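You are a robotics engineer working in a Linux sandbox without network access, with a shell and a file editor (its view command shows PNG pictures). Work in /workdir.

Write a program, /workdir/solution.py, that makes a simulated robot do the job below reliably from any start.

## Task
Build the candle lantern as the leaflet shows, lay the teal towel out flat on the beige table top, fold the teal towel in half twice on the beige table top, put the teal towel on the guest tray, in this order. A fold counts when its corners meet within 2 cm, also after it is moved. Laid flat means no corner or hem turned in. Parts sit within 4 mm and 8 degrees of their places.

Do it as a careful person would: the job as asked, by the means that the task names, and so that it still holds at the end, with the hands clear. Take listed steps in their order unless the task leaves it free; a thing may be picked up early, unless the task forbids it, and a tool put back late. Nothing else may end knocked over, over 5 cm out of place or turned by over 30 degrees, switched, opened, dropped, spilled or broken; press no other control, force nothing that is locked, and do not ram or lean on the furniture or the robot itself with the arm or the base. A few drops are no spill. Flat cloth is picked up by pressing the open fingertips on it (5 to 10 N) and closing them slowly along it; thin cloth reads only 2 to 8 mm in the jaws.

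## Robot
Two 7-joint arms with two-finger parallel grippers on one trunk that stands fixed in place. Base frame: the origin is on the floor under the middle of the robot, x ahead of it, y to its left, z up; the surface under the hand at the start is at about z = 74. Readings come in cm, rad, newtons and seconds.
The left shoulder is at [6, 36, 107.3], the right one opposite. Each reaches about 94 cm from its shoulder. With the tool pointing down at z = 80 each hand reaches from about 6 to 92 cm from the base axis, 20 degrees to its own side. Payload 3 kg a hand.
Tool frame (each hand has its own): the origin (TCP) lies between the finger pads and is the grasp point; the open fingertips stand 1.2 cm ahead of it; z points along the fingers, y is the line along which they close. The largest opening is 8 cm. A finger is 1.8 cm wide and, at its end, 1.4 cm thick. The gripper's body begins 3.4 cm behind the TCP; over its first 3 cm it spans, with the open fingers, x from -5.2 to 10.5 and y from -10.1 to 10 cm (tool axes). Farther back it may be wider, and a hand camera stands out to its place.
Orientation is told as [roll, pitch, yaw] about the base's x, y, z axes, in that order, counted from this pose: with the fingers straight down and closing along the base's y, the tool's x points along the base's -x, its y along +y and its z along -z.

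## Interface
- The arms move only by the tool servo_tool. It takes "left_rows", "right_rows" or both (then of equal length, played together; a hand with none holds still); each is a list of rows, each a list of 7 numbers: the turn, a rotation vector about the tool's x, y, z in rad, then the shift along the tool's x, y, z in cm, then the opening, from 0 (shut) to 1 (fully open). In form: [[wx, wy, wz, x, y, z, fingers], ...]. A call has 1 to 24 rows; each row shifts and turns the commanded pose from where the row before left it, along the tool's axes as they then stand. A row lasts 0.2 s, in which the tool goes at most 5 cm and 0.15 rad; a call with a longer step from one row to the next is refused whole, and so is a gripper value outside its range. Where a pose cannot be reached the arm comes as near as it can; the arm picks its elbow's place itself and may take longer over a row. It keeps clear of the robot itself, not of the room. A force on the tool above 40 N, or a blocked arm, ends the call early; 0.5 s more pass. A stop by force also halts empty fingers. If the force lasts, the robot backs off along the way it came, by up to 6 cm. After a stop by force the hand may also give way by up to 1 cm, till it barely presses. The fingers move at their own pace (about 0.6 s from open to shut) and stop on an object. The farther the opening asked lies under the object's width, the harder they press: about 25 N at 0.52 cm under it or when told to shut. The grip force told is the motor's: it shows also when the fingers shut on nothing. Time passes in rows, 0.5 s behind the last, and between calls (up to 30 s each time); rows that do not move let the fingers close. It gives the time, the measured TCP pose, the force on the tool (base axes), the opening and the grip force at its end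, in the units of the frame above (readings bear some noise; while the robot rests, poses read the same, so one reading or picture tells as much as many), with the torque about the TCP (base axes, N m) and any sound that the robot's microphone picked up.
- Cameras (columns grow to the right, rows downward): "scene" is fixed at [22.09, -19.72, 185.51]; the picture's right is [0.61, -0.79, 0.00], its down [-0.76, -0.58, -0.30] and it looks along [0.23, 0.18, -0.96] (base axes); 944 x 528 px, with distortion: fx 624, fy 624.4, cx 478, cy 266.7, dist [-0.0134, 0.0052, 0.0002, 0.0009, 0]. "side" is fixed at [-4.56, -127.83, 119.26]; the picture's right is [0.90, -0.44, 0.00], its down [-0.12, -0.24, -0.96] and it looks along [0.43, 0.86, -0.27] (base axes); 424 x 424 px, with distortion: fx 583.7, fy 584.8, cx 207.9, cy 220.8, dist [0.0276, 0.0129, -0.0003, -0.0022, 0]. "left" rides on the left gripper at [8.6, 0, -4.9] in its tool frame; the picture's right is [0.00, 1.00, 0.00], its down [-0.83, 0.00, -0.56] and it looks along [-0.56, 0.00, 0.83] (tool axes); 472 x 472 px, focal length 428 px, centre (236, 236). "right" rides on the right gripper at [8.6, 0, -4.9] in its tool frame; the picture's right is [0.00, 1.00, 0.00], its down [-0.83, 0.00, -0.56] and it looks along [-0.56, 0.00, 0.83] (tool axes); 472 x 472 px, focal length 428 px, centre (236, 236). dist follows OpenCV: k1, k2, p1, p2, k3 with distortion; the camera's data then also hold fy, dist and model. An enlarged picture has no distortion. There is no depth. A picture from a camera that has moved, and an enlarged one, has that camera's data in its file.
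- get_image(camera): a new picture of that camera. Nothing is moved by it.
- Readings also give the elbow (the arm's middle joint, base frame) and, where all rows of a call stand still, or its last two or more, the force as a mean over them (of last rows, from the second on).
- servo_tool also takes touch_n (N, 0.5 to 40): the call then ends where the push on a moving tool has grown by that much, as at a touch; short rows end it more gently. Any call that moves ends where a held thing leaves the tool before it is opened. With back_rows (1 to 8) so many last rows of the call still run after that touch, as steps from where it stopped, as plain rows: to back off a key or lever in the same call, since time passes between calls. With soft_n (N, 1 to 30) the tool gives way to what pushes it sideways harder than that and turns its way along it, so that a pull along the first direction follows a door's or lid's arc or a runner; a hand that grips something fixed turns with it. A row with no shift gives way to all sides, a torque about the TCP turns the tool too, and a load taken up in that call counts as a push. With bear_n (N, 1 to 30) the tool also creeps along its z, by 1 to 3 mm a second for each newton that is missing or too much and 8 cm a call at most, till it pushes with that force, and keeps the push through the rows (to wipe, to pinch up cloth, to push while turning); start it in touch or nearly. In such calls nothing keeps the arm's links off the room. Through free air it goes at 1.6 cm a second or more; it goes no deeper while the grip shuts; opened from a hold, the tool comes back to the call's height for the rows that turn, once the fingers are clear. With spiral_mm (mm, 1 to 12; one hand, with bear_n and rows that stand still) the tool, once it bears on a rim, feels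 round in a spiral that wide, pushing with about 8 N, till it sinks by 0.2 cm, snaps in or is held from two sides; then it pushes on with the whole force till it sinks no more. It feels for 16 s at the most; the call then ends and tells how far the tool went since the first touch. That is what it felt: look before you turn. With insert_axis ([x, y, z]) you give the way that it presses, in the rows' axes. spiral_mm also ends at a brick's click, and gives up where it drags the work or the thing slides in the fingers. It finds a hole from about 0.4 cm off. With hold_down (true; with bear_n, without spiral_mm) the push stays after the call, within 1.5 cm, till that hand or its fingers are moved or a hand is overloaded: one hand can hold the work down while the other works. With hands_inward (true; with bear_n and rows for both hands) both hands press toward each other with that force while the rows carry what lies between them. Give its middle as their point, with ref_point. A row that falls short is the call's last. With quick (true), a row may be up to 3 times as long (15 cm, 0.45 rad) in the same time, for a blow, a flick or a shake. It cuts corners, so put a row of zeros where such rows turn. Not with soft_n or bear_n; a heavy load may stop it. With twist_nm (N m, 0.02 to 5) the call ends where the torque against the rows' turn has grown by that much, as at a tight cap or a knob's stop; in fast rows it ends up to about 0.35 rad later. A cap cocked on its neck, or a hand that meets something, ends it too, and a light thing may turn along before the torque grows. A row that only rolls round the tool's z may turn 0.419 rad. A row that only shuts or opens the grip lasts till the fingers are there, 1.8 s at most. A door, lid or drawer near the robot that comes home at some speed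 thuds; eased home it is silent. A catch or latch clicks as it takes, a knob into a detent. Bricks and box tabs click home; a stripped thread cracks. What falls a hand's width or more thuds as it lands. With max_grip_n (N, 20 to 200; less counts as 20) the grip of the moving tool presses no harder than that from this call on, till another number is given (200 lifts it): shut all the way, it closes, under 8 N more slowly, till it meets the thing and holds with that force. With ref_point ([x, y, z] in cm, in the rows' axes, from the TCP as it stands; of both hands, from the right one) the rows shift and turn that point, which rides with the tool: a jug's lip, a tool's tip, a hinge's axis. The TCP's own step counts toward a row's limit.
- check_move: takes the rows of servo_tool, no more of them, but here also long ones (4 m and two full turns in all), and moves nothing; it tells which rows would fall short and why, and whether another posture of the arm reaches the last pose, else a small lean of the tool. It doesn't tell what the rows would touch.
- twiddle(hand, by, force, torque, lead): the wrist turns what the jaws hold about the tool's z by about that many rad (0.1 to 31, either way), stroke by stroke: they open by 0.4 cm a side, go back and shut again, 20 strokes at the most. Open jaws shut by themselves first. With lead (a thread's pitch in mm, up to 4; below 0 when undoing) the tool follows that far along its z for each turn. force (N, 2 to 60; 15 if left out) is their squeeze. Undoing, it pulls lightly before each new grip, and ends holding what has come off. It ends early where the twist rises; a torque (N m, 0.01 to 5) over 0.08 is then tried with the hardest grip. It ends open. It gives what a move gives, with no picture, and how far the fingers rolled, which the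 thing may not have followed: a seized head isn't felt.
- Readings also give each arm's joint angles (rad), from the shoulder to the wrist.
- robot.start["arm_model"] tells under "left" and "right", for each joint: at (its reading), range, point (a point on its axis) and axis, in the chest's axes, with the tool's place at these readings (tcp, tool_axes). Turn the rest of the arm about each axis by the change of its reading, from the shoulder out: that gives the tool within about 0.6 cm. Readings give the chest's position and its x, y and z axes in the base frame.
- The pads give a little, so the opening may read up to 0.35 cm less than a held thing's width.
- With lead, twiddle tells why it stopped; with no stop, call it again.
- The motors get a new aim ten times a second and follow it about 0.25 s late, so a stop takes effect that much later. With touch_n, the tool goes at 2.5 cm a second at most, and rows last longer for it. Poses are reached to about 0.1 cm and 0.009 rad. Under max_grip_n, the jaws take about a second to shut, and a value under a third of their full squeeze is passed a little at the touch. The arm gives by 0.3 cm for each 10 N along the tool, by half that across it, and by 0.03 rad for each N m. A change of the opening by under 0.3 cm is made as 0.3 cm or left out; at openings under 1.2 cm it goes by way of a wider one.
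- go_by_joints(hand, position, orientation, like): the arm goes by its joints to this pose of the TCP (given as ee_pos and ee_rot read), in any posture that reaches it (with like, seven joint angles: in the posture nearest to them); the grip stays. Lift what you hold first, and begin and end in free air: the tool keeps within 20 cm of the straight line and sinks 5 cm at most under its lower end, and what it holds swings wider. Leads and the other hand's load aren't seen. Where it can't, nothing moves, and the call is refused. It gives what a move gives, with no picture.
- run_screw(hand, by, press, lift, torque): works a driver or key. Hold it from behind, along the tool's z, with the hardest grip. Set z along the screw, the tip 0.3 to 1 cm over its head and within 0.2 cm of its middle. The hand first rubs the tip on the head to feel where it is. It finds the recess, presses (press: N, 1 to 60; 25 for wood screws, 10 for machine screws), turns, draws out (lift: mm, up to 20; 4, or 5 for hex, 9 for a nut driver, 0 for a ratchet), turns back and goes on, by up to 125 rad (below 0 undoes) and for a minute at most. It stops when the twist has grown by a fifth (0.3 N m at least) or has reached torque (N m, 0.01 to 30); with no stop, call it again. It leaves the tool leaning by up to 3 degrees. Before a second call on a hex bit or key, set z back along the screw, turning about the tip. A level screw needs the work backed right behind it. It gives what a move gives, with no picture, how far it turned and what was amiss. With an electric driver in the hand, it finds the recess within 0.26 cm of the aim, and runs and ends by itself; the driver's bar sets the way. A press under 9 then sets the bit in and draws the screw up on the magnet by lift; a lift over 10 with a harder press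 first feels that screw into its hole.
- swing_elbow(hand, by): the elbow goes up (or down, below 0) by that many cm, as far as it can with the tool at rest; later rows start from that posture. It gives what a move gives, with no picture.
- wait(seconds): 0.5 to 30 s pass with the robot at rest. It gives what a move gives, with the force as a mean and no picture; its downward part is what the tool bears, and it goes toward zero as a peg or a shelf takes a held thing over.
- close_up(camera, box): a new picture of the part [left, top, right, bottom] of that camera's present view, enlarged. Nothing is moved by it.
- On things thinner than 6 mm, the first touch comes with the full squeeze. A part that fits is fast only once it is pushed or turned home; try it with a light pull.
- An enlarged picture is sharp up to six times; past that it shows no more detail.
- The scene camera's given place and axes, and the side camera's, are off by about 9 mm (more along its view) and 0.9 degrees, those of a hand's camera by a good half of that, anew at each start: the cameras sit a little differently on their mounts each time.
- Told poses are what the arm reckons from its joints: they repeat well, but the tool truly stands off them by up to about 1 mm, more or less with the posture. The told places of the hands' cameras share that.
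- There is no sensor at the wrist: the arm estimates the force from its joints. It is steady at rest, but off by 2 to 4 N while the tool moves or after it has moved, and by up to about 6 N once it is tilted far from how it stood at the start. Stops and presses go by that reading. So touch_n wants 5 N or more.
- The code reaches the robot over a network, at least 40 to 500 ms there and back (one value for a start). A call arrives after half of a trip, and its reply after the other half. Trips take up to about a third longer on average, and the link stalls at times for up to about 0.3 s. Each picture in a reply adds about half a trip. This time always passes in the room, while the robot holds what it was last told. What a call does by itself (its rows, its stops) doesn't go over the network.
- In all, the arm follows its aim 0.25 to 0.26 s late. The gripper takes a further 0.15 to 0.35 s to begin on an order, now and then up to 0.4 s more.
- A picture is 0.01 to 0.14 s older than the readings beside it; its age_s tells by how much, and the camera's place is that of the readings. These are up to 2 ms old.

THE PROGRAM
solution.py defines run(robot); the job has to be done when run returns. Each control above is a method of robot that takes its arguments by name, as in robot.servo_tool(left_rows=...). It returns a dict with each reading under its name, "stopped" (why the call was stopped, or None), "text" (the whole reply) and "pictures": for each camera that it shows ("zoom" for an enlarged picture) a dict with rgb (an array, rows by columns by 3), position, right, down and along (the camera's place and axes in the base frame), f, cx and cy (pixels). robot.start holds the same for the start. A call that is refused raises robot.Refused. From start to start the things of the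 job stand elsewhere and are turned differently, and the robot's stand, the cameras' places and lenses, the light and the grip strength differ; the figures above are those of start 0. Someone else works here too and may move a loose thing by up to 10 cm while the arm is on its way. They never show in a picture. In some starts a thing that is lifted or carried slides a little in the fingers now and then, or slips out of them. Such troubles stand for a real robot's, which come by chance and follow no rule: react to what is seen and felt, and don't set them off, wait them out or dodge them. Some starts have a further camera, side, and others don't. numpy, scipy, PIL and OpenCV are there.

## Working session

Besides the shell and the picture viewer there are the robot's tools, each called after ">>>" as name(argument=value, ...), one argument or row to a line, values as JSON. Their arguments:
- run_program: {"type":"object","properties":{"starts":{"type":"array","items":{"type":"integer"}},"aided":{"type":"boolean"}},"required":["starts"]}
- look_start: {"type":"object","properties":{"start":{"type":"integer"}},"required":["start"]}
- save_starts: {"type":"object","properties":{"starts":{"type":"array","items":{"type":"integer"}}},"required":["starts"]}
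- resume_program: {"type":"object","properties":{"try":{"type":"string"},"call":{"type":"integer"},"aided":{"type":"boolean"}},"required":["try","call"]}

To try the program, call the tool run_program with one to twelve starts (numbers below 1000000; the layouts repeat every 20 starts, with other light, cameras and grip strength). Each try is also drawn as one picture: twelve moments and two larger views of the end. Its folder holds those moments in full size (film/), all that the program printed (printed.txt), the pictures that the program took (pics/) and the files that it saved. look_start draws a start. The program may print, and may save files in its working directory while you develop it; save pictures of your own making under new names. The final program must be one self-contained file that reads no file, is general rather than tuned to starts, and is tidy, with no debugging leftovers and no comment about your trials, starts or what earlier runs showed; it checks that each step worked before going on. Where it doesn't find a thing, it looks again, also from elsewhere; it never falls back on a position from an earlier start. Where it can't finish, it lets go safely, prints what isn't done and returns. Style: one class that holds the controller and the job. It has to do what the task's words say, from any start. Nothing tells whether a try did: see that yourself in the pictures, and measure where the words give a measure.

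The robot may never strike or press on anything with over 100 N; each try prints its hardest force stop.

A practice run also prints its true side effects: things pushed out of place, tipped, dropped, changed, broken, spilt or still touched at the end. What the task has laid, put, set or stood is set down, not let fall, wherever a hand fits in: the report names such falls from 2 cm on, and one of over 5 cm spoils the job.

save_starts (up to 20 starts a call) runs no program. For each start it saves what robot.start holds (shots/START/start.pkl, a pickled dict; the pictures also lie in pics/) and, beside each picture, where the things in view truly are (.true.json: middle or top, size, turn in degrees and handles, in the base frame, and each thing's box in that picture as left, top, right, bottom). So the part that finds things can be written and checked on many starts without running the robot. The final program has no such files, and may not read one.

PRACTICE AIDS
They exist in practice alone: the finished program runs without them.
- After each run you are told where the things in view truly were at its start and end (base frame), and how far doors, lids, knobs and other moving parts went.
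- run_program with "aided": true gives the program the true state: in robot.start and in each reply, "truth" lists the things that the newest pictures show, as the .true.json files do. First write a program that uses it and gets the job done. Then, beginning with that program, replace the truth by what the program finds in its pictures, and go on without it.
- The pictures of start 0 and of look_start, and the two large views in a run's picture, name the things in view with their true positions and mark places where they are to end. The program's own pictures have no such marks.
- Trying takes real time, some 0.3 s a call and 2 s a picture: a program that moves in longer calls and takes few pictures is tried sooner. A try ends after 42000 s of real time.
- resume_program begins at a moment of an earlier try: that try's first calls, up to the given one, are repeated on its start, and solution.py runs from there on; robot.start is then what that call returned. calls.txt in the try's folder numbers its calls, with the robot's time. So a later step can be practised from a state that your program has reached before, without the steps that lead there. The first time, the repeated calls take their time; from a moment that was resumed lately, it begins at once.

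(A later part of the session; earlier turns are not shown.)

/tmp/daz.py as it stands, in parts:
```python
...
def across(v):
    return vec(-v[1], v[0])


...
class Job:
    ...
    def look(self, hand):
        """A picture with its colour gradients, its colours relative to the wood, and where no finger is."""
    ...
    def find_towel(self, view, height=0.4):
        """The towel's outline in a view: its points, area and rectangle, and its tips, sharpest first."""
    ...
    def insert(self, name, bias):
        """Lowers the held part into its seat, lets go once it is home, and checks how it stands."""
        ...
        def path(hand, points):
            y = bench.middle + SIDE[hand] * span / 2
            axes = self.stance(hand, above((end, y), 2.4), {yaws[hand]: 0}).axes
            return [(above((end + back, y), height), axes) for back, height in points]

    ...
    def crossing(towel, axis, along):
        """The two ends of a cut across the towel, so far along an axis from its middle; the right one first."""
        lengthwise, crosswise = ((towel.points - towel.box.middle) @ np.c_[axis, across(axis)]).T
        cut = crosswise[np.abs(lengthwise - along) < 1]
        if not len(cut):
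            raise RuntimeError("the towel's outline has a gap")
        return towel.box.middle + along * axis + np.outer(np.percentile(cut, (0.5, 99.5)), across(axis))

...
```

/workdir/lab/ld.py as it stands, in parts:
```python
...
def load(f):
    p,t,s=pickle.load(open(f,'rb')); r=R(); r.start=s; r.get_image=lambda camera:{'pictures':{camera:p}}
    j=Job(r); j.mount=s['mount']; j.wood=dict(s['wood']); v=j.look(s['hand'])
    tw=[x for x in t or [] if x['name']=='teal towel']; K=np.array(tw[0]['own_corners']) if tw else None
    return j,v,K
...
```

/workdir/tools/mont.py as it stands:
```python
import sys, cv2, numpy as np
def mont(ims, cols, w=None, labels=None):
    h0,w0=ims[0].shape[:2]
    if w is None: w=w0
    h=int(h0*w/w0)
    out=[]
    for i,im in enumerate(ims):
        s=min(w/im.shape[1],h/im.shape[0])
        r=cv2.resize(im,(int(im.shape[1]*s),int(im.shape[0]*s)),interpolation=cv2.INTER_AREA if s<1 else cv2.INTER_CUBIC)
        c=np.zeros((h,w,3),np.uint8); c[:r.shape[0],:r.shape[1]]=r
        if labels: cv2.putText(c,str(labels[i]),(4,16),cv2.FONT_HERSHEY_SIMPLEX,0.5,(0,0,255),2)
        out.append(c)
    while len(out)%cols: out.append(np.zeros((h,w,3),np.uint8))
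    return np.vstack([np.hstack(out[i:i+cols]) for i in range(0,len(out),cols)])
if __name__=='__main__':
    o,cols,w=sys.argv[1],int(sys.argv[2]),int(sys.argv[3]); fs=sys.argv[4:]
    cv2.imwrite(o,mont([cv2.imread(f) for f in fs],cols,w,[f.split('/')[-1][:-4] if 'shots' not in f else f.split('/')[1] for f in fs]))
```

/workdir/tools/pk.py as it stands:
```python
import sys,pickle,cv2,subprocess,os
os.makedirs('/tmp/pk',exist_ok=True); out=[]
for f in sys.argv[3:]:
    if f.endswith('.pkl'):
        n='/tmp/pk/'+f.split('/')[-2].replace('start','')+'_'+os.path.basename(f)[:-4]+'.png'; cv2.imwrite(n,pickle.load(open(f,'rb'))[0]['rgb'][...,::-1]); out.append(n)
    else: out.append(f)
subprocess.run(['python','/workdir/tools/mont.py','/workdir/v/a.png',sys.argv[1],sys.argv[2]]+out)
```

```bash
cd /workdir; cat > tools/ends.py <<'EOF'
import numpy as np, itertools
E={521:[[57.4,-37.8,77.6],[57.5,-38.0,74.9],[57.9,-37.8,75.7],[57.9,-37.1,76.5]],
523:[[65.1,-34.5,76.2],[65.9,-35.8,75.4],[65.2,-36.0,74.9],[64.6,-35.7,78.2]],
525:[[65.2,-30.1,76.3],[65.2,-30.8,75.5],[64.9,-31.0,74.9],[64.7,-31.4,77.5]],
527:[[59.7,-30.5,75.0],[59.8,-31.0,78.0],[60.6,-30.2,76.2],[60.0,-30.5,75.6]],
528:[[52.0,-26.8,77.1],[51.1,-29.6,74.9],[51.3,-28.5,75.3],[52.0,-25.7,74.9]],
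531:[[61.0,-24.1,78.1],[60.8,-23.2,74.9],[61.2,-23.2,75.4],[61.1,-22.6,77.0]],
532:[[62.3,-31.5,76.4],[62.1,-31.9,75.4],[61.3,-31.7,74.9],[61.6,-32.4,77.7]],
534:[[72.6,-40.3,76.1],[72.7,-41.0,75.5],[71.9,-41.2,74.9],[71.7,-41.1,76.7]],
535:[[67.6,-27.0,76.3],[67.2,-27.3,75.6],[66.2,-27.5,74.9],[67.3,-28.6,76.6]],
536:[[60.9,-29.6,76.3],[60.9,-29.8,75.5],[60.4,-29.8,74.9],[60.8,-31.2,78.3]],
537:[[61.1,-26.5,74.9],[60.1,-25.6,77.2],[60.7,-25.1,75.9],[61.5,-26.2,75.6]]}
for k,K in E.items():
    K=np.array(K); 
    print(k,'all pairs xy %.2f'%max(np.linalg.norm((a-b)[:2]) for a,b in itertools.combinations(K,2)),
      'neighbours xy %.2f'%max(np.linalg.norm((K[i]-K[i-1])[:2]) for i in range(4)),
      'all pairs 3d %.2f'%max(np.linalg.norm(a-b) for a,b in itertools.combinations(K,2)),
      'from mean %.2f'%np.linalg.norm((K-K.mean(0))[:,:2],axis=1).max(),'z span %.1f'%np.ptp(K[:,2]))
EOF
python3 tools/ends.py; ls runs/056_start528/pics | tail -50 | grep png | tr '\n' ' '; tail -75 runs/056_start528/calls.txt | tr '\n' ';'
```

```text
521 all pairs xy 0.98 neighbours xy 0.86 all pairs 3d 2.71 from mean 0.62 z span 2.7
523 all pairs xy 1.53 neighbours xy 1.53 all pairs 3d 3.37 from mean 1.00 z span 3.3
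525 all pairs xy 1.39 neighbours xy 1.39 all pairs 3d 2.64 from mean 0.75 z span 2.6
527 all pairs xy 1.13 neighbours xy 1.13 all pairs 3d 3.04 from mean 0.67 z span 3.0
528 all pairs xy 4.00 neighbours xy 2.94 all pairs 3d 4.00 from mean 2.01 z span 2.2
531 all pairs xy 1.50 neighbours xy 1.50 all pairs 3d 3.33 from mean 0.83 z span 3.2
532 all pairs xy 1.14 neighbours xy 1.14 all pairs 3d 2.90 from mean 0.61 z span 2.8
534 all pairs xy 1.20 neighbours xy 1.20 all pairs 3d 1.81 from mean 0.71 z span 1.8
535 all pairs xy 1.63 neighbours xy 1.63 all pairs 3d 2.30 from mean 1.02 z span 1.7
536 all pairs xy 1.60 neighbours xy 1.60 all pairs 3d 3.70 from mean 1.10 z span 3.4
537 all pairs xy 1.52 neighbours xy 1.36 all pairs 3d 2.66 from mean 0.79 z span 2.3
152_right.png 163_left.png 165_left.png 184_right.png 203_right.png 221_right.png 236_right.png 252_right.png 256_right.png 260_left.png 270_right.png 272_right.png 290_right.png 309_right.png 323_right.png 338_right.png 340_right.png 351_right.png 361_right.png 372_right.png 374_right.png 376_right.png 389_right.png 391_right.png 393_right.png 270 613.7 s wait;271 616.6 s servo_tool;272 624.1 s servo_tool;273 625.8 s servo_tool;274 630.5 s servo_tool;275 633.1 s servo_tool;276 633.3 s get_image;277 637.5 s servo_tool;278 639.6 s servo_tool;279 641.5 s servo_tool;280 646.3 s servo_tool;281 647.6 s servo_tool;282 651.0 s servo_tool;283 653.1 s servo_tool;284 654.6 s servo_tool;285 656.1 s servo_tool;286 658.5 s servo_tool;287 661.8 s servo_tool;288 663.4 s go_by_joints;289 667.1 s servo_tool;290 667.3 s get_image;291 670.4 s servo_tool;292 670.6 s get_image;293 674.3 s servo_tool;294 675.8 s servo_tool;295 678.4 s servo_tool;296 681.1 s servo_tool;297 683.0 s servo_tool;298 685.4 s servo_tool;299 687.5 s servo_tool;300 689.0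 s servo_tool;301 692.5 s servo_tool;302 692.8 s get_image;303 696.5 s servo_tool;304 698.2 s servo_tool;305 700.8 s servo_tool;306 703.5 s servo_tool;307 705.0 s servo_tool;308 706.7 s servo_tool;309 708.8 s servo_tool;310 710.4 s servo_tool;311 713.9 s servo_tool;312 714.1 s get_image;313 717.8 s servo_tool;314 719.5 s servo_tool;315 722.2 s servo_tool;316 724.9 s servo_tool;317 726.2 s servo_tool;318 727.7 s servo_tool;319 729.8 s servo_tool;320 731.3 s servo_tool;321 734.8 s servo_tool;322 735.0 s get_image;323 738.9 s servo_tool;324 739.1 s get_image;325 742.0 s servo_tool;326 742.2 s get_image;327 745.9 s servo_tool;328 748.5 s servo_tool;329 750.9 s servo_tool;330 754.6 s servo_tool;331 755.9 s servo_tool;332 761.4 s servo_tool;333 764.3 s servo_tool;334 766.1 s servo_tool;335 768.4 s servo_tool;336 770.1 s servo_tool;337 772.0 s servo_tool;338 772.2 s get_image;339 775.7 s servo_tool;340 775.9 s get_image;341 779.8 s servo_tool;342 780.0 s get_image;343 782.0 s servo_tool;344 783.5 s go_by_joints;
```

```bash
cd /workdir; R=runs/056_start528/pics; python3 tools/pk.py 4 400 $R/309_right.png $R/323_right.png $R/338_right.png $R/340_right.png $R/351_right.png $R/361_right.png $R/372_right.png $R/376_right.png $R/389_right.png $R/391_right.png $R/393_right.png; ls runs/056_start515/pics | grep png | tr '\n' ' ' | cut -c1-1500
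```

```text
000_left.png 000_right.png 000_scene.png 000_side.png 003_right.png 004_left.png 009_right.png 012_right.png 015_left.png 018_left.png 020_left.png 022_left.png 025_right.png 028_right.png 030_right.png 032_right.png 035_right.png 037_right.png 040_right.png 043_left.png 046_left.png 048_left.png 050_left.png 054_right.png 058_left.png 060_left.png 063_left.png 065_left.png 067_left.png 070_left.png 072_left.png 074_left.png 089_right.png 091_right.png 095_right.png 100_right.png 107_right.png 111_left.png 113_left.png 115_left.png 117_left.png 120_left.png 122_left.png 124_left.png 126_left.png 129_left.png 132_right.png 135_right.png 137_right.png 139_right.png 141_right.png 143_right.png 146_right.png 148_right.png 150_right.png 152_right.png 154_right.png 157_right.png 160_right.png 163_left.png 166_left.png 168_left.png 170_left.png 172_left.png 174_left.png 177_left.png 179_left.png 181_left.png 185_right.png 187_right.png 189_right.png 191_right.png 193_right.png 195_right.png 197_right.png 200_right.png 202_right.png 204_right.png 206_right.png 208_right.png 213_right.png 216_left.png 218_left.png 220_left.png 222_left.png 225_left.png 227_left.png 229_left.png 231_left.png 233_left.png 237_right.png 239_right.png 241_right.png 243_right.png 245_right.png 247_right.png 250_right.png 252_right.png 254_right.png 256_right.png 258_right.png 260_right.png 264_right.png 267_left.png 269_left.png 271_left.png 273_left.png 275_left.png 277_left.png 280_left.png 282_left.png 
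```

View /workdir/v/a.png

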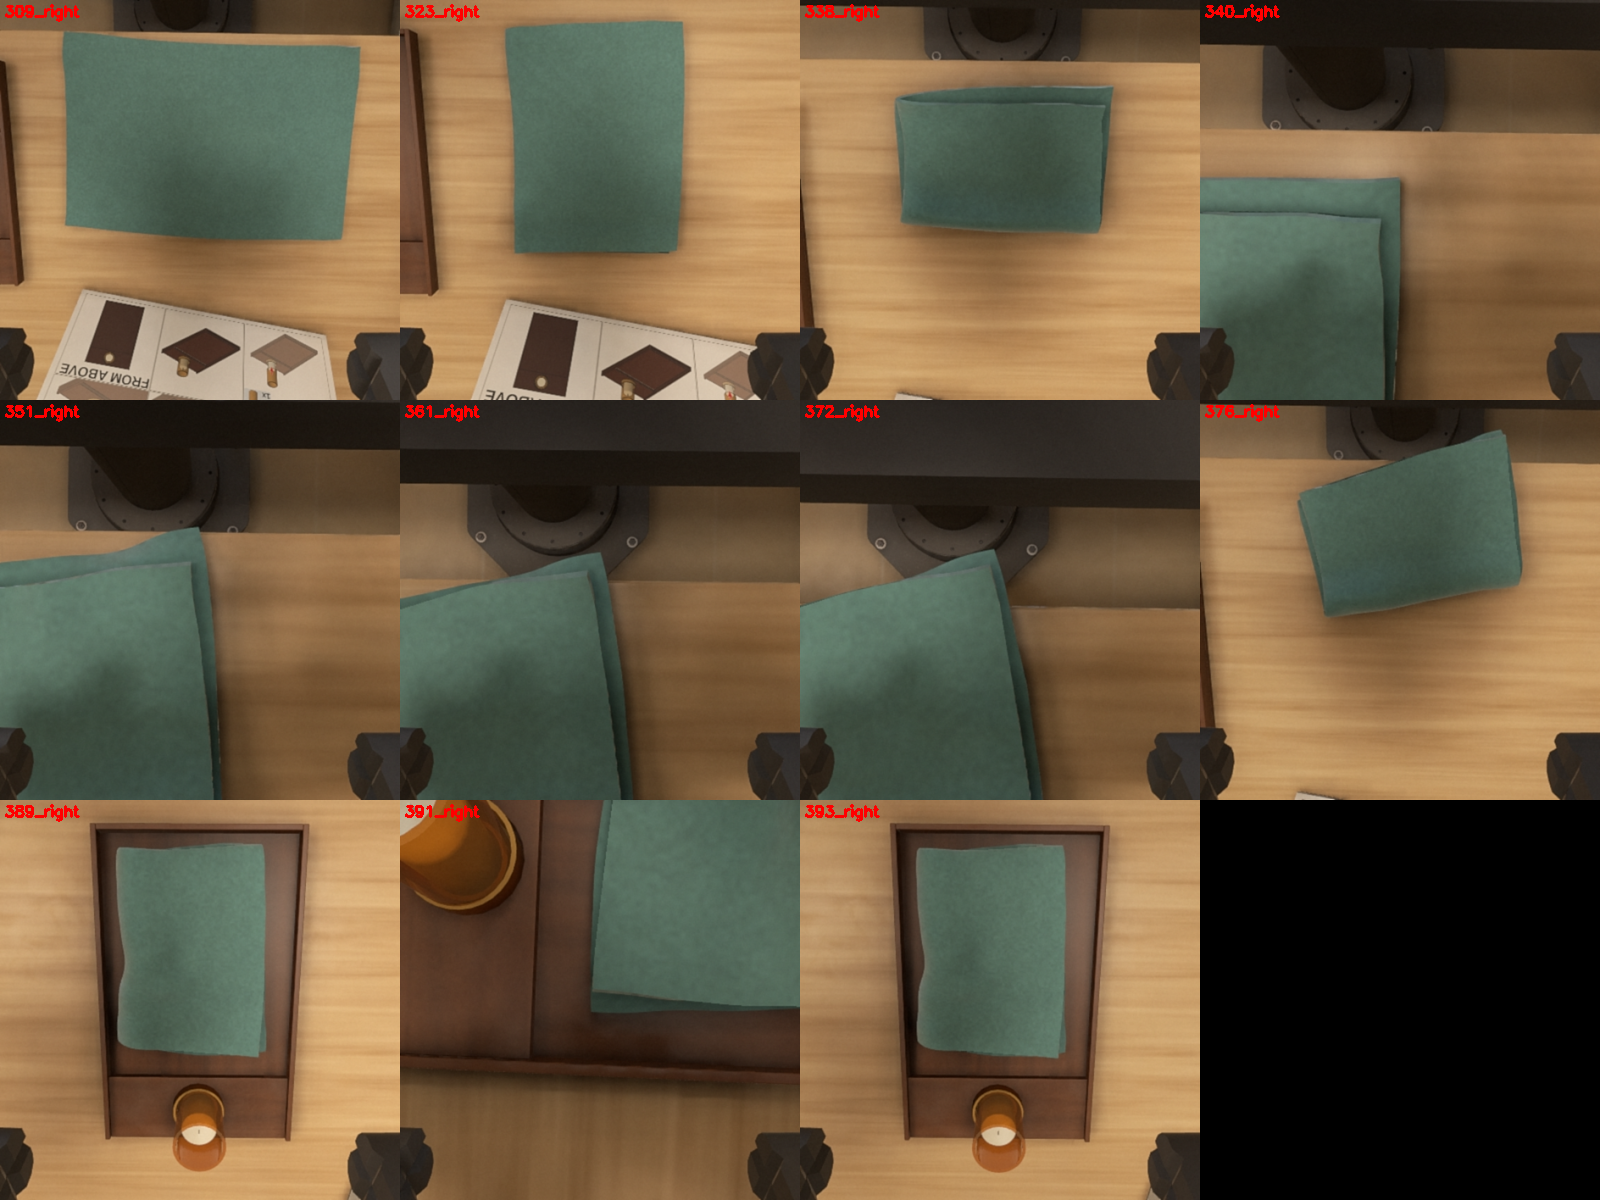

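```bash
cd /workdir; cat lab/ld.py; cat dev/spy.py | head -90; ls runs/048_start304 | tail -42 | tr '\n' ' '; ls -d runs/04[5689]* runs/05* | tr '\n' ' '
```

```text
import sys,pickle,glob,re,numpy as np,cv2
sys.path.insert(0,'/workdir/src'); import importlib, main as M
from main import *
class R: pass
def load(f):
    p,t,s=pickle.load(open(f,'rb')); r=R(); r.start=s; r.get_image=lambda camera:{'pictures':{camera:p}}
    j=Job(r); j.mount=s['mount']; j.wood=dict(s['wood']); v=j.look(s['hand'])
    tw=[x for x in t or [] if x['name']=='teal towel']; K=np.array(tw[0]['own_corners']) if tw else None
    return j,v,K
def looks(run):
    for d in sorted(glob.glob(f'/workdir/runs/{run}_start*')):
        for l in open(d+'/log.txt'):
            if m:=re.search(r' look_at_towel .*area (\d+) .* v(\d+)',l):
                yield d.split('start')[1],int(m[2]),int(m[1]),glob.glob(f'{d}/p{int(m[2]):03d}*.pkl')[0]
def show(ims,cols,W=300,name='a'):
    ims=[cv2.resize(i,(W,W*i.shape[0]//i.shape[1]),interpolation=cv2.INTER_AREA) for i in ims]
    while len(ims)%cols: ims.append(ims[0]*0)
    cv2.imwrite(f'/workdir/v/{name}.png',np.vstack([np.hstack(ims[i:i+cols]) for i in range(0,len(ims),cols)]))
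def img(v):
    im=v.picture['rgb'][:350,:,::-1].astype(np.float32); return np.ascontiguousarray(np.clip(im*170/np.percentile(im,80),0,255).astype(np.uint8))


# ---------------- development logging ----------------
import sys as _sys, pickle as _pickle, traceback as _tb, time as _time
_CAP=620
def _f(x,n=2):
    if isinstance(x,(float,np.floating)): return f'{x:.{n}f}'
    if isinstance(x,np.ndarray): return '['+' '.join(_f(float(v),n) for v in x.ravel())+']' if x.size<=8 else '#'
    if isinstance(x,Record):
        if hasattr(x,'picture'): return f'v{x.n}'
        if hasattr(x,'area'): return f'towel(area {x.area:.0f} {x.box.length:.1f}x{x.box.width:.1f} at {_f(x.box.middle,1)} ax {_f(x.box.axis)} {"" if x.whole else "CUT "}tips '+' '.join(f'{_f(t.point,0)}{t.angle:.0f}' for t in x.tips[:7])+')'
        return '('+' '.join(f'{k}={_f(v,n)}' for k,v in vars(x).items() if k not in('axes','grips','tips','view'))+')'
    if isinstance(x,dict): return '{'+' '.join(f'{str(k)[:3]}:{_f(v,n)}' for k,v in x.items())+'}'
    if isinstance(x,(list,tuple)): return '('+' '.join(_f(v,n) for v in x[:8])+')'
    return str(x)
class _Spy:
    def __init__(s,r):
        s.r=r; s.start=r.start; s.Refused=r.Refused; s.truth={}; s.n=0; s.calls=0; s.take(r.start); s.stack=[]; s.job=None; s.arm=open('arm.txt','w')
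    def take(s,x):
        for t in x.get('truth') or []: s.truth[t['name']+('_top' if 'top' in t else '')]=t
    def __getattr__(s,name):
        def call(**k):
            if s.job.state['t']>_CAP: raise TimeoutError('cap')
            s.calls+=1; x=getattr(s.r,name)(**k); s.take(x)
            if 'left_elbow' in x: print(s.calls,x['t'],s.stack[-1:],*[x[h+q] for h in HANDS for q in('_ee_pos','_elbow','_wrist_force','_finger_gap')],x['left_joint angles'],file=s.arm,flush=True)
            if name=='get_image':
                s.n+=1; p=dict(x['pictures'][k['camera']]); tag=s.stack[-2] if len(s.stack)>1 else 'x'
                _pickle.dump((p,x.get('truth'),{**{a:b for a,b in s.job.state.items() if a not in('pictures','truth','arm_model')},'hand':k['camera'],'mount':dict(s.job.mount),'wood':dict(s.job.wood)}),open(f'p{s.n:03d}_{tag}_{k["camera"][0]}.pkl','wb'))
            elif x.get('stopped') and 'as was asked' not in x['stopped']: print(f'   !! #{s.calls} {x["stopped"][:110]}')
            return x
        return call
def _tw(spy):
    t=spy.truth.get('teal towel',{}); K=np.array(t.get('own_corners') or [])
    if not len(K): return ''
    return ' '.join(_f(k-[0,0,74],1) for k in K)+f" open {t.get('lies_open')}"
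def _wrap(name,truth=None,pose=False):
    fn=getattr(Job,name)
    def w(self,*a,**k):
        spy=self.robot; spy.stack.append(name); out='?'
        try:
            r=fn(self,*a,**k); out=_f(r); 
            if name=='look': r.n=spy.n
            return r
        except RuntimeError as e: out='RAISED '+str(e)[:60]; raise
        finally:
            spy.stack.pop()
            if name!='look':
                st=self.state; ex=truth(self,spy,*a) if truth else ''
                if pose: ex+=' | '+' '.join(f"{h[0].upper()}{_f(np.array(st[h+'_ee_pos']),1)} g{st[h+'_finger_gap']} f{_f(np.array(st[h+'_wrist_force']),0)}" for h in HANDS if self.at(h)[2]<110 or self.held[h])
                print(f"{st['t']:.0f}s #{spy.calls} {' '*len(spy.stack)}{name} {' '.join(_f(x,1) for x in a if isinstance(x,(str,float)) or hasattr(x,'picture'))} -> {out} {ex}",flush=True)
    setattr(Job,name,w)
_N={'cup':'brass candle cup','candle':'votive candle','chimney':'amber glass chimney'}
def _tp(spy,n):
    t=spy.truth.get(_N.get(n,n)); return f"T{t['centre']} tilt {t.get('tilt')} yaw {t.get('yaw')}" if t else ''
_fl=Job.look
def _look(self,hand):
    spy=self.robot; spy.stack.append('look'); v=_fl(self,hand); spy.stack.pop(); v.n=spy.n; return v
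Job.look=_look
_wrap('find_tray',lambda j,s:_f(j.tray)+_tp(s,'guest tray'))
_wrap('find_edges',lambda j,s,v:f"near {j.near:.1f} wall {j.wall:.1f} T{s.truth.get('beige table top_top',{}).get('top')}")
_wrap('find_leaflet',lambda j,s,*v:_f(j.leaflet)+_tp(s,'leaflet'))
_wrap('find_parts',lambda j,s,n,v:' '.join(_tp(s,k).split(' tilt')[0] for k in n))
_wrap('calibrate',lambda j,s,h,*a:_f(j.mount[h],3))
_wrap('foot_offset'); _wrap('sight_ring'); _wrap('search'); _wrap('free_spot'); _wrap('part_views'); _wrap('survey')
_wrap('pick',lambda j,s,h,n:_tp(s,n),True); _wrap('set_down',None,True); _wrap('insert',lambda j,s,n,b:_tp(s,n)+_tp(s,'guest tray'),True)
_wrap('look_at_towel',lambda j,s,*a:f'v{s.n} T '+_tw(s)); _wrap('pinch',lambda j,s,*a:_tw(s),True); _wrap('take_tip'); _wrap('stretch',None,True); _wrap('spread',lambda j,s,*a:_tw(s),True); _wrap('turn_out',lambda j,s,*a:_tw(s),True); _wrap('release',lambda j,s,*a:_tw(s),True); _wrap('raise_elbow',lambda j,s:str(j.state['left_elbow']))
for _n in('trail','long_edge','lies_flat','spread_by_diagonal','spread_by_edge','first_fold','second_fold','put_on_tray','let_go','seated'): _wrap(_n)
_fg=Job.fingers
def _fingers(self,hands,op,**o):
    p=self.at('right').copy(); r=_fg(self,hands,op,**o)
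    if 'spiral_mm' in o: print('   SPIRAL from',_f(p),'by',_f(self.at('right')-p))
    return r
Job.fingers=_fingers
_mv=Job.move
def _move(self,paths,*a,**o):
    r=_mv(self,paths,*a,**o)
    for h,p in paths.items():
        g=[w[0] for w in p if len(w) and w[0] is not None]
        if g and 'touch_n' not in o and np.linalg.norm(g[-1]-self.at(h))>1: print('   SHORT',h,self.robot.stack[-1:],_f(g[-1],1),_f(self.at(h),1),self.state[h+'_joint angles'])
    if self.state['left_elbow'][1]>(self.wall or 60)-9: print('   ELBOW',self.state['left_elbow'])
    return r
Job.move=_move
_LAY={61.33:0,64.05:1,62.8:2,56.39:3,51.23:4,55.45:5,56.58:6,61.77:7,47.97:8,50.57:9,60.44:10,56.5:11,63.5:12,52.71:13,64.25:14,55.01:15,53.52:16,52.31:17,56.28:18,60.8:19}
def _layout(j): return _LAY.get(j.robot.start['left_ee_pos'][0],-1)
def _job(j): j.run()
def run(robot):
    out=_sys.stdout; _sys.stdout=open('log.txt','w'); spy=_Spy(robot); j=spy.job=Job(spy); t0=_time.time()
    try: _job(j)
    except Exception: _tb.print_exc(file=_sys.stdout)
    print('END',j.state['t'],'real',int(_time.time()-t0)); _sys.stdout.close(); _sys.stdout=out
p112_look_at_towel_r.pkl p113_look_at_towel_r.pkl p114_square_up_r.pkl p115_square_up_r.pkl p116_square_up_r.pkl p117_square_up_r.pkl p118_find_tray_r.pkl p119_look_at_towel_r.pkl p120_look_at_towel_r.pkl p121_square_up_r.pkl p122_square_up_r.pkl p123_square_up_r.pkl p124_square_up_r.pkl p125_look_at_towel_r.pkl p126_look_at_towel_r.pkl p127_look_at_towel_r.pkl p128_take_tip_r.pkl p129_look_at_towel_r.pkl p130_look_at_towel_r.pkl p131_take_tip_r.pkl p132_trail_l.pkl p133_trail_l.pkl p134_trail_l.pkl p135_trail_l.pkl p136_look_at_towel_r.pkl p137_take_tip_r.pkl p138_trail_l.pkl p139_trail_l.pkl p140_trail_l.pkl p141_trail_l.pkl p142_look_at_towel_r.pkl p143_take_tip_r.pkl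 p144_trail_l.pkl p145_trail_l.pkl p146_trail_l.pkl p147_take_tip_l.pkl p148_trail_r.pkl p149_trail_r.pkl p150_take_tip_r.pkl pics printed.txt solution.py runs/045_start141 runs/045_start142 runs/045_start143 runs/045_start144 runs/045_start145 runs/045_start147 runs/045_start148 runs/045_start151 runs/045_start153 runs/045_start154 runs/045_start156 runs/045_start159 runs/046_start160 runs/046_start162 runs/046_start166 runs/046_start168 runs/046_start169 runs/046_start170 runs/046_start172 runs/046_start175 runs/046_start178 runs/046_start179 runs/046_start199 runs/046_start277 runs/048_start303 runs/048_start304 runs/048_start305 runs/048_start311 runs/048_start313 runs/048_start315 runs/048_start317 runs/048_start320 runs/048_start322 runs/048_start326 runs/048_start329 runs/048_start332 runs/049_start400 runs/049_start401 runs/049_start402 runs/049_start403 runs/049_start406 runs/049_start408 runs/049_start410 runs/049_start412 runs/049_start414 runs/049_start416 runs/049_start418 runs/049_start419 runs/050_start500 runs/050_start502 runs/050_start504 runs/050_start506 runs/050_start508 runs/050_start509 runs/050_start510 runs/050_start512 runs/050_start513 runs/050_start515 runs/050_start518 runs/050_start519 runs/056_start515 runs/056_start521 runs/056_start523 runs/056_start525 runs/056_start527 runs/056_start528 runs/056_start531 runs/056_start532 runs/056_start534 runs/056_start535 runs/056_start536 runs/056_start537 
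```

```bash
cd /workdir; cat > lab/w1.py <<'EOF'
import sys,json; sys.path.insert(0,'/workdir/lab')
from ld import *
from multiprocessing import Pool
def meas(j,v,K,tag):
    p=j.find_towel(v)
    if not p or not (20<p.box.length<27 and 13<p.box.width<18.5): return None
    tip=K.mean(0)[:2]
    w1=p.box.axis*np.sign(p.box.axis@(p.box.middle-tip)); w0=across(w1)*np.sign(across(w1)@(p.box.middle-tip))
    if np.ptp(K[:,:2],axis=0).max()>6: return None
    ws=[math.dist(*j.crossing(p,w1,a)) for a in (-9,-6,0,8)]
    top=K[:,2].argmax(); nb=[(top+1)%4,(top-1)%4]; l1=min(nb,key=lambda i:K[i,2]); l3=sum(nb)-l1; l2=(top+2)%4
    U=(K[[l1,l2,l3,top],:2]-tip)@np.c_[w0,w1]; U-=U.min(0)
    D=max(np.linalg.norm((a-b)[:2]) for a in K for b in K)
    return tag,tip[1]<-22,ws,p.box.width,p.box.length,p.area,U,D
def one(f):
    j,v,K=load(f)
    return None if K is None else meas(j,v,K,f[14:-20])
if __name__=='__main__':
    fs=sorted(glob.glob('/workdir/runs/04[5689]_start*/p*look_at_towel_r.pkl'))
    with Pool(6) as P: out=[o for o in P.map(one,fs,8) if o]
    pickle.dump(out,open('/tmp/w1.pkl','wb')); print(len(fs),len(out))
EOF
nproc; time python3 lab/w1.py; python3 - <<'EOF'
import pickle,numpy as np
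import matplotlib; matplotlib.use('Agg')
EOF
```

```text
2
1121 283
real	1m42.561s
user	2m40.645s
sys	0m10.850s
Traceback (most recent call last):
  File "<stdin>", line 2, in <module>
ModuleNotFoundError: No module named 'matplotlib'
```

```bash
cd /workdir; cat > lab/w2.py <<'EOF'
import pickle,numpy as np
out=pickle.load(open('/tmp/w1.pkl','rb'))
rows=[]
for tag,tray,ws,w,l,area,U,D in out:
    rows.append((tag,tray,ws,w,U,D,max(U[0,0],U[1,0])))
for tray in (0,1):
    R=[r for r in rows if r[1]==tray]
    print('tray',tray,len(R))
    for lo,hi in ((0,.3),(.3,.6),(.6,1),(1,1.4),(1.4,1.8),(1.8,2.4),(2.4,9)):
        w=np.array([r[2][0] for r in R if lo<=r[6]<hi])
        if len(w): print(f' hidden {lo}-{hi} n={len(w)} width pct',np.percentile(w,[0,10,50,90,100]).round(2))
for r in sorted(rows,key=lambda r:-r[2][0])[:28]:
    print(r[0],int(r[1]),np.round(r[2],1),round(r[3],1),'u',r[4][:,0].round(1),'v',r[4][:,1].round(1),'D %.1f'%r[5])
print()
for r in sorted(rows,key=lambda r:-r[6])[:14]:
    print(r[0],int(r[1]),np.round(r[2],1),round(r[3],1),'u',r[4][:,0].round(1),'v',r[4][:,1].round(1),'D %.1f'%r[5])
EOF
python3 lab/w2.py
cat > lab/w3.py <<'EOF'
import sys,json,os; sys.path.insert(0,'/workdir/lab')
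from ld import *
def png(f):
    p=json.load(open(f[:-3]+'json')); p['rgb']=cv2.imread(f)[...,::-1].copy(); return p
def job(d):
    r=R(); r.start=pickle.load(open('/workdir/shots/0/start.pkl','rb')); j=Job(r)
    def view(f):
        r.get_image=lambda camera:{'pictures':{camera:png(f)}}
        return j.look(f.split('_')[-1][:-4])
    view(d+'/pics/003_right.png'); view(d+'/pics/004_left.png'); return j,view
if __name__=='__main__':
  for d in sorted(glob.glob('/workdir/runs/05[06]_start*')):
    if d.endswith('515'): continue
    j,view=job(d); o=[]
    for f in sorted(glob.glob(d+'/pics/*_right.png'))[-14:]:
        z=png(f)['position'][2]
        if not 113<z<119: continue
        p=j.find_towel(view(f))
        if not p or not (20<p.box.length<27 and 13<p.box.width<18.5): continue
        tray=p.box.middle[1]<-27; w1=p.box.axis*-np.sign(p.box.axis[0 if tray else 1])
        o.append(f"{os.path.basename(f)[:3]}{'T' if tray else ' '} %.1f %.1f |"%tuple(math.dist(*j.crossing(p,w1,a)) for a in (-9,8)))
    print(d[-12:],*o)
EOF
python3 lab/w3.py
```

```text
tray 0 134
 hidden 0-0.3 n=8 width pct [15.23 15.48 15.91 16.27 16.39]
 hidden 0.3-0.6 n=20 width pct [14.79 15.05 15.8  16.23 16.59]
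 hidden 0.6-1 n=49 width pct [14.77 15.2  15.6  16.08 16.87]
 hidden 1-1.4 n=31 width pct [15.07 15.23 15.62 16.   16.2 ]
 hidden 1.4-1.8 n=7 width pct [14.42 14.63 14.85 15.69 15.7 ]
 hidden 1.8-2.4 n=9 width pct [13.23 13.86 15.83 16.13 16.34]
 hidden 2.4-9 n=10 width pct [ 6.24  9.26 15.56 16.05 16.2 ]
tray 1 149
 hidden 0-0.3 n=20 width pct [14.42 14.84 15.13 15.41 15.51]
 hidden 0.3-0.6 n=37 width pct [13.91 14.61 15.21 15.62 15.81]
 hidden 0.6-1 n=49 width pct [14.76 15.11 15.55 15.94 16.02]
 hidden 1-1.4 n=20 width pct [14.39 14.99 15.63 16.   16.22]
 hidden 1.4-1.8 n=12 width pct [14.96 15.04 15.64 16.19 16.25]
 hidden 1.8-2.4 n=9 width pct [15.7  15.76 16.08 16.25 16.43]
 hidden 2.4-9 n=2 width pct [15.4  15.46 15.7  15.94 16.  ]
048_start303/p138 0 [16.9 16.8 16.4 15.1] 17.3 u [0.8 0.8 0.  3.4] v [0.4 0.  0.2 1.6] D 3.7
048_start329/p051 0 [16.8 16.4 16.  15. ] 17.0 u [0.4 0.9 0.  4.3] v [0.8 0.1 0.  0.5] D 4.3
048_start303/p055 0 [16.6 16.2 16.2 15.2] 16.8 u [0.  0.6 0.3 4.4] v [1.6 0.  0.5 2.3] D 4.5
048_start326/p085 0 [16.6 16.2 16.  15. ] 16.8 u [0.5 0.6 0.  3.6] v [1.1 0.1 0.  1.3] D 3.8
048_start303/p097 0 [16.6 16.4 16.2 15.2] 16.9 u [0.2 0.4 0.  3.8] v [0.7 0.  0.5 1.9] D 4.0
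048_start305/p059 1 [16.4 16.4 15.9 15.3] 17.1 u [2.  2.2 0.  1.7] v [1.9 0.6 0.  0.5] D 2.8
048_start317/p066 0 [16.4 16.1 15.8 14.8] 16.8 u [1.  0.9 0.  3.8] v [0.7 0.  0.2 1. ] D 3.9
046_start175/p065 0 [16.4 16.3 16.  15.2] 16.8 u [0.2 0.1 0.  3.1] v [1.5 0.6 0.  1.2] D 3.4
046_start277/p071 0 [16.4 16.  16.  15. ] 16.6 u [0.  0.4 0.4 4.3] v [1.3 0.5 0.  1.5] D 4.3
046_start169/p060 0 [16.3 16.4 16.6 16.1] 17.1 u [1.9 1.6 0.  1.9] v [1.1 0.2 0.  0.6] D 2.2
048_start320/p063 1 [16.2 16.  14.3 15. ] 17.0 u [1.5 1.5 0.  2.6] v [0.9 0.  0.4 0.5] D 2.6
045_start154/p076 1 [16.2 16.1 15.1 15. ] 16.6 u [1.3 1.2 0.  2.2] v [0.4 0.1 0.6 0. ] D 2.2
046_start175/p067 0 [16.2 16.2 15.8 14.8] 16.6 u [0.2 0.1 0.  3.2] v [1.5 0.6 0.  1.2] D 3.4
045_start143/p057 0 [16.2 16.2 15.9 14.6] 16.6 u [0.3 0.3 0.  3.7] v [1.3 0.5 0.  0.3] D 3.7
048_start305/p057 1 [16.2 16.2 16.  16.2] 17.2 u [2.  2.2 0.  1.7] v [1.9 0.6 0.  0.5] D 2.8
045_start154/p069 0 [16.2 16.2 15.6 14.7] 16.5 u [1.2 1.2 0.  2.8] v [0.2 0.  0.5 0.8] D 2.8
048_start329/p081 0 [16.2 16.2 15.8 14.6] 16.4 u [0.  0.5 0.1 3.8] v [1.1 0.5 0.  0.4] D 3.9
048_start329/p144 1 [16.2 15.8 15.  15. ] 16.8 u [2.  1.9 0.  1.8] v [0.6 0.  0.4 0.5] D 2.0
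045_start151/p053 0 [16.2 16.2 15.6 14.6] 16.6 u [1.1 1.4 0.  2.9] v [1.1 0.  0.3 0.9] D 3.0
048_start332/p067 1 [16.2 15.8 15.  15. ] 16.6 u [1.4 1.3 0.  2.2] v [0.6 0.  0.5 0.5] D 2.2
048_start320/p108 0 [16.2 15.8 15.6 14.8] 16.4 u [2.6 0.7 0.  3.3] v [2.6 0.  0.1 0.5] D 3.6
046_start277/p073 0 [16.2 15.8 16.  14.6] 16.4 u [0.  0.4 0.4 4.3] v [1.3 0.5 0.  1.5] D 4.3
046_start277/p054 0 [16.2 15.8 15.6 14.9] 16.5 u [0.  0.3 0.1 3.8] v [0.7 0.  0.  2.4] D 4.4
045_start156/p101 1 [16.1 15.9 15.1 15.1] 16.6 u [1.5 1.8 0.  1.5] v [0.6 0.  0.7 0.8] D 1.9
045_start156/p105 1 [16.1 15.7 15.3 15. ] 16.5 u [1.5 1.8 0.  1.2] v [0.6 0.  0.8 0.4] D 2.0
048_start305/p050 0 [16.1 16.1 16.4 14. ] 17.1 u [1.7 2.  0.  2.3] v [1.3 0.1 0.  0.8] D 2.5
045_start156/p074 1 [16.1 15.8 15.1 14.8] 16.5 u [1.2 1.9 0.  2.1] v [1.1 0.5 0.2 0. ] D 2.1
046_start169/p065 0 [16.  16.4 16.4 16. ] 17.1 u [0.  2.7 3.1 1. ] v [0.  0.9 1.6 0.9] D 3.4

048_start304/p125 0 [15.9 15.8 15.3 15. ] 16.3 u [3.6 3.6 0.  0.8] v [1.6 0.9 0.  0.5] D 3.9
048_start304/p127 0 [15.5 15.3 14.8 14.4] 15.9 u [3.6 3.6 0.  0.8] v [1.7 1.  0.  0.5] D 3.9
046_start169/p069 1 [15.4 15.2 16.  16. ] 16.4 u [2.2 3.3 0.  0.6] v [1.4 0.9 0.  0.5] D 3.4
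048_start304/p130 0 [15.6 15.4 14.8 14.6] 16.0 u [3.2 3.3 0.  0.8] v [1.7 1.  0.  0.5] D 3.6
046_start169/p066 1 [16.  15.4 15.4 16. ] 16.4 u [2.2 3.3 0.  1.5] v [1.5 1.1 0.  0.7] D 3.4
048_start329/p135 0 [15.8 15.6 15.6 14.8] 16.3 u [3.1 1.6 0.  2. ] v [2.5 0.  0.3 0.8] D 3.8
048_start304/p136 0 [ 6.2 11.5 10.6 14.3] 14.8 u [2.9 0.9 0.  1. ] v [0.  0.6 3.2 1.3] D 4.3
048_start332/p123 0 [ 9.6 11.2 13.4 15.1] 15.5 u [2.8 2.6 0.  0.9] v [1.3 0.6 0.2 0. ] D 3.0
048_start329/p066 0 [11.8 14.5 11.7 11.2] 15.5 u [2.8 0.5 0.  2.9] v [1.8 2.9 3.4 0. ] D 4.5
046_start169/p065 0 [16.  16.4 16.4 16. ] 17.1 u [0.  2.7 3.1 1. ] v [0.  0.9 1.6 0.9] D 3.4
048_start320/p108 0 [16.2 15.8 15.6 14.8] 16.4 u [2.6 0.7 0.  3.3] v [2.6 0.  0.1 0.5] D 3.6
048_start303/p103 0 [14.  14.4 15.6 15. ] 16.0 u [2.5 0.8 0.  1. ] v [1.  0.  0.5 0.4] D 2.6
048_start303/p064 0 [13.2 13.3 14.4 15. ] 15.6 u [2.4 1.3 0.  0.5] v [1.8 0.  0.1 0. ] D 2.9
048_start320/p116 0 [15.1 15.1 15.5 15. ] 15.8 u [2.3 0.5 0.  1.3] v [2.6 0.  0.2 0.5] D 3.3
050_start500 271  15.2 14.5 | 299  14.8 14.3 | 312T 15.5 14.5 | 327T 14.7 14.6 |
050_start502 287  15.2 14.6 | 314  15.2 14.7 | 327T 15.4 14.4 | 342T 15.1 14.5 |
050_start504 435  15.4 14.5 | 451  15.4 14.6 | 464T 15.6 14.6 | 479T 15.1 14.5 |
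050_start506 297  16.4 15.0 | 325  15.3 15.1 | 338T 16.4 15.2 | 352T 15.1 15.2 |
050_start508 474  16.0 15.2 | 490  15.6 15.2 | 503T 15.9 14.9 | 517T 15.3 15.0 |
050_start509 521  15.8 15.0 | 538  15.4 15.0 | 550T 15.8 14.8 | 565T 15.0 14.8 |
050_start510 271  15.8 14.5 | 288  14.8 14.4 | 301T 15.6 14.8 | 316T 14.7 14.7 |
050_start512 297  16.2 14.6 | 357  14.2 14.7 | 370T 15.0 14.6 | 384T 14.3 14.6 |
050_start513 515  16.2 15.0 | 532  15.4 15.0 | 544T 16.0 14.8 | 559T 15.5 14.8 |
050_start518 285  15.4 14.6 | 302  14.8 14.4 | 315T 15.4 14.3 | 351T 14.6 14.4 |
050_start519 375  16.0 15.0 | 392  15.8 15.0 | 404T 16.0 15.0 | 419T 15.3 15.0 |
056_start521 310  17.5 7.5 | 376  16.2 15.2 | 393  16.0 15.3 | 405T 16.1 15.4 | 420T 15.5 15.3 |
056_start523 249  16.6 15.2 | 277  15.4 15.2 | 291T 16.2 14.9 | 305T 15.7 15.1 |
056_start525 271  15.6 15.0 | 288  15.4 15.0 | 301T 15.5 14.7 | 306T 15.6 14.7 |
056_start527 428  15.8 14.4 | 466  15.1 14.6 | 478T 15.4 14.6 | 493T 14.7 14.7 |
056_start528 338  16.4 15.0 | 376  16.6 14.5 | 389T 17.2 16.0 | 393T 17.2 15.8 |
056_start531 602  15.6 14.6 | 629  15.2 14.4 | 641T 15.5 14.7 | 676T 15.0 14.7 |
056_start532 290  16.8 15.4 | 317  15.0 15.4 | 330T 15.8 15.6 | 345T 15.2 15.6 |
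056_start534 305  15.2 14.4 | 322  14.9 14.6 | 335T 15.3 14.5 | 350T 14.8 14.4 |Traceback (most recent call last):
  File "/workdir/lab/w3.py", line 14, in <module>
    j,view=job(d); o=[]
           ~~~^^^
  File "/workdir/lab/w3.py", line 10, in job
    view(d+'/pics/003_right.png'); view(d+'/pics/004_left.png'); return j,view
                                   ~~~~^^^^^^^^^^^^^^^^^^^^^^^^
  File "/workdir/lab/w3.py", line 9, in view
    return j.look(f.split('_')[-1][:-4])
           ~~~~~~^^^^^^^^^^^^^^^^^^^^^^^
  File "/workdir/src/main.py", line 298, in look
    picture = self.robot.get_image(camera=hand)["pictures"][hand]
              ~~~~~~~~~~~~~~~~~~~~^^^^^^^^^^^^^
  File "/workdir/lab/w3.py", line 8, in <lambda>
    r.get_image=lambda camera:{'pictures':{camera:png(f)}}
                                                  ~~~^^^
  File "/workdir/lab/w3.py", line 4, in png
    p=json.load(open(f[:-3]+'json')); p['rgb']=cv2.imread(f)[...,::-1].copy(); return p
                ~~~~^^^^^^^^^^^^^^^
FileNotFoundError: [Errno 2] No such file or directory: '/workdir/runs/056_start535/pics/004_left.json'
```

```bash
cd /workdir; cat > lab/w4.py <<'EOF'
import pickle,numpy as np
out=pickle.load(open('/tmp/w1.pkl','rb'))
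for tray in (0,1):
    R=[(ws[0],ws[1],ws[3],D,tag,U) for tag,t,ws,w,l,area,U,D in out if t==tray and U[3,0]<1.75 and ws[0]>12]
    good=np.array([r[0] for r in R if r[3]<=2]); print('tray',tray,'good n',len(good),np.percentile(good,[0,10,50,90,97,100]).round(2))
    for r in sorted(R,key=lambda r:-r[0]):
        if r[3]>2 or r[0]>15.85: print('  ',r[4],'w %.1f %.1f %.1f D %.1f'%r[:4],r[5][:,0].round(1),r[5][:,1].round(1))
EOF
python3 lab/w4.py; sed -i "s#view(d+'/pics/003_right.png'); view(d+'/pics/004_left.png')#view(sorted(glob.glob(d+'/pics/*_right.png'))[1]); view(sorted(glob.glob(d+'/pics/*_left.png'))[1])#; s#05\[06\]_start\*#056_start53[5-7]#" lab/w3.py; python3 lab/w3.py
R=runs/056_start515/pics; python3 tools/pk.py 4 400 $R/009_right.png $R/012_right.png $R/015_left.png $R/018_left.png $R/020_left.png $R/111_left.png $R/113_left.png $R/115_left.png $R/117_left.png $R/120_left.png $R/132_right.png $R/135_right.png
```

```text
tray 0 good n 52 [14.77 15.08 15.48 15.78 15.9  16.  ]
   046_start169/p065 w 16.0 16.4 16.0 D 3.4 [0.  2.7 3.1 1. ] [0.  0.9 1.6 0.9]
   045_start156/p096 w 16.0 16.2 15.2 D 1.7 [1.2 1.3 0.  1.5] [0.6 0.  0.6 1.3]
   048_start322/p123 w 16.0 15.6 14.8 D 1.8 [0.7 1.1 1.7 0. ] [0.  0.7 0.6 0.1]
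   048_start304/p125 w 15.9 15.8 15.0 D 3.9 [3.6 3.6 0.  0.8] [1.6 0.9 0.  0.5]
   048_start305/p056 w 15.8 16.0 14.4 D 2.6 [2.  2.2 0.  1.1] [1.6 0.5 0.  0.9]
   045_start154/p094 w 15.6 15.4 14.6 D 2.1 [0.6 0.8 1.9 0. ] [0.  1.  0.9 0. ]
   048_start304/p130 w 15.6 15.4 14.6 D 3.6 [3.2 3.3 0.  0.8] [1.7 1.  0.  0.5]
   048_start304/p127 w 15.5 15.3 14.4 D 3.9 [3.6 3.6 0.  0.8] [1.7 1.  0.  0.5]
   045_start156/p073 w 15.4 15.6 14.8 D 2.0 [1.3 2.  0.  1.6] [1.  0.3 0.  0.1]
   048_start320/p116 w 15.1 15.1 15.0 D 3.3 [2.3 0.5 0.  1.3] [2.6 0.  0.2 0.5]
   045_start141/p068 w 14.9 14.9 15.2 D 2.1 [0.  1.5 0.  1.7] [1.3 0.4 1.2 0. ]
   048_start304/p063 w 14.8 14.5 14.8 D 2.0 [1.7 1.7 0.  0.9] [1.1 0.9 0.  0.4]
   048_start304/p065 w 14.4 14.0 14.5 D 2.0 [1.7 1.7 0.  0.9] [1.1 0.9 0.  0.4]
   048_start303/p103 w 14.0 14.4 15.0 D 2.6 [2.5 0.8 0.  1. ] [1.  0.  0.5 0.4]
   048_start329/p143 w 14.0 14.0 14.8 D 3.4 [0.8 2.3 3.4 0. ] [0.9 0.  1.  0.6]
   048_start303/p064 w 13.2 13.3 15.0 D 2.9 [2.4 1.3 0.  0.5] [1.8 0.  0.1 0. ]
tray 1 good n 103 [13.91 14.87 15.26 15.81 16.   16.15]
   048_start305/p059 w 16.4 16.4 15.3 D 2.8 [2.  2.2 0.  1.7] [1.9 0.6 0.  0.5]
   048_start305/p057 w 16.2 16.2 16.2 D 2.8 [2.  2.2 0.  1.7] [1.9 0.6 0.  0.5]
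   045_start156/p101 w 16.1 15.9 15.1 D 1.9 [1.5 1.8 0.  1.5] [0.6 0.  0.7 0.8]
   045_start156/p105 w 16.1 15.7 15.0 D 2.0 [1.5 1.8 0.  1.2] [0.6 0.  0.8 0.4]
   048_start332/p074 w 16.0 16.2 14.9 D 1.7 [1.7 1.3 0.  1.4] [0.5 0.  0.6 0.2]
   046_start169/p066 w 16.0 15.4 16.0 D 3.4 [2.2 3.3 0.  1.5] [1.5 1.1 0.  0.7]
   048_start322/p130 w 16.0 15.6 14.8 D 1.6 [0.5 0.9 1.6 0. ] [0.  0.6 0.3 0.1]
   048_start329/p149 w 16.0 15.8 15.0 D 2.0 [2.  1.8 0.  0.9] [0.6 0.  0.4 0.8]
   048_start315/p125 w 16.0 15.4 14.9 D 1.6 [1.  0.3 0.  1.4] [0.4 0.1 0.  0.6]
   048_start305/p095 w 16.0 15.5 14.6 D 1.5 [0.8 0.2 0.  1.5] [0.5 0.2 0.  0.1]
   045_start154/p100 w 16.0 15.6 14.9 D 2.0 [0.5 0.7 2.  0. ] [0.  0.8 0.2 0.1]
   048_start329/p147 w 15.8 15.7 14.9 D 2.0 [2.  1.8 0.  0.9] [0.6 0.  0.4 0.7]
   046_start169/p069 w 15.4 15.2 16.0 D 3.4 [2.2 3.3 0.  0.6] [1.4 0.9 0.  0.5]
056_start535 300  15.8 15.4 | 317  15.2 15.4 | 330T 15.8 15.2 | 334T 15.8 15.2 |
056_start536 282  15.6 14.6 | 310  14.8 14.7 | 323T 15.3 14.7 | 338T 15.1 14.7 |
056_start537 452  15.8 14.9 | 469  14.9 14.8 | 481T 15.5 14.4 | 496T 15.1 14.4 |
```

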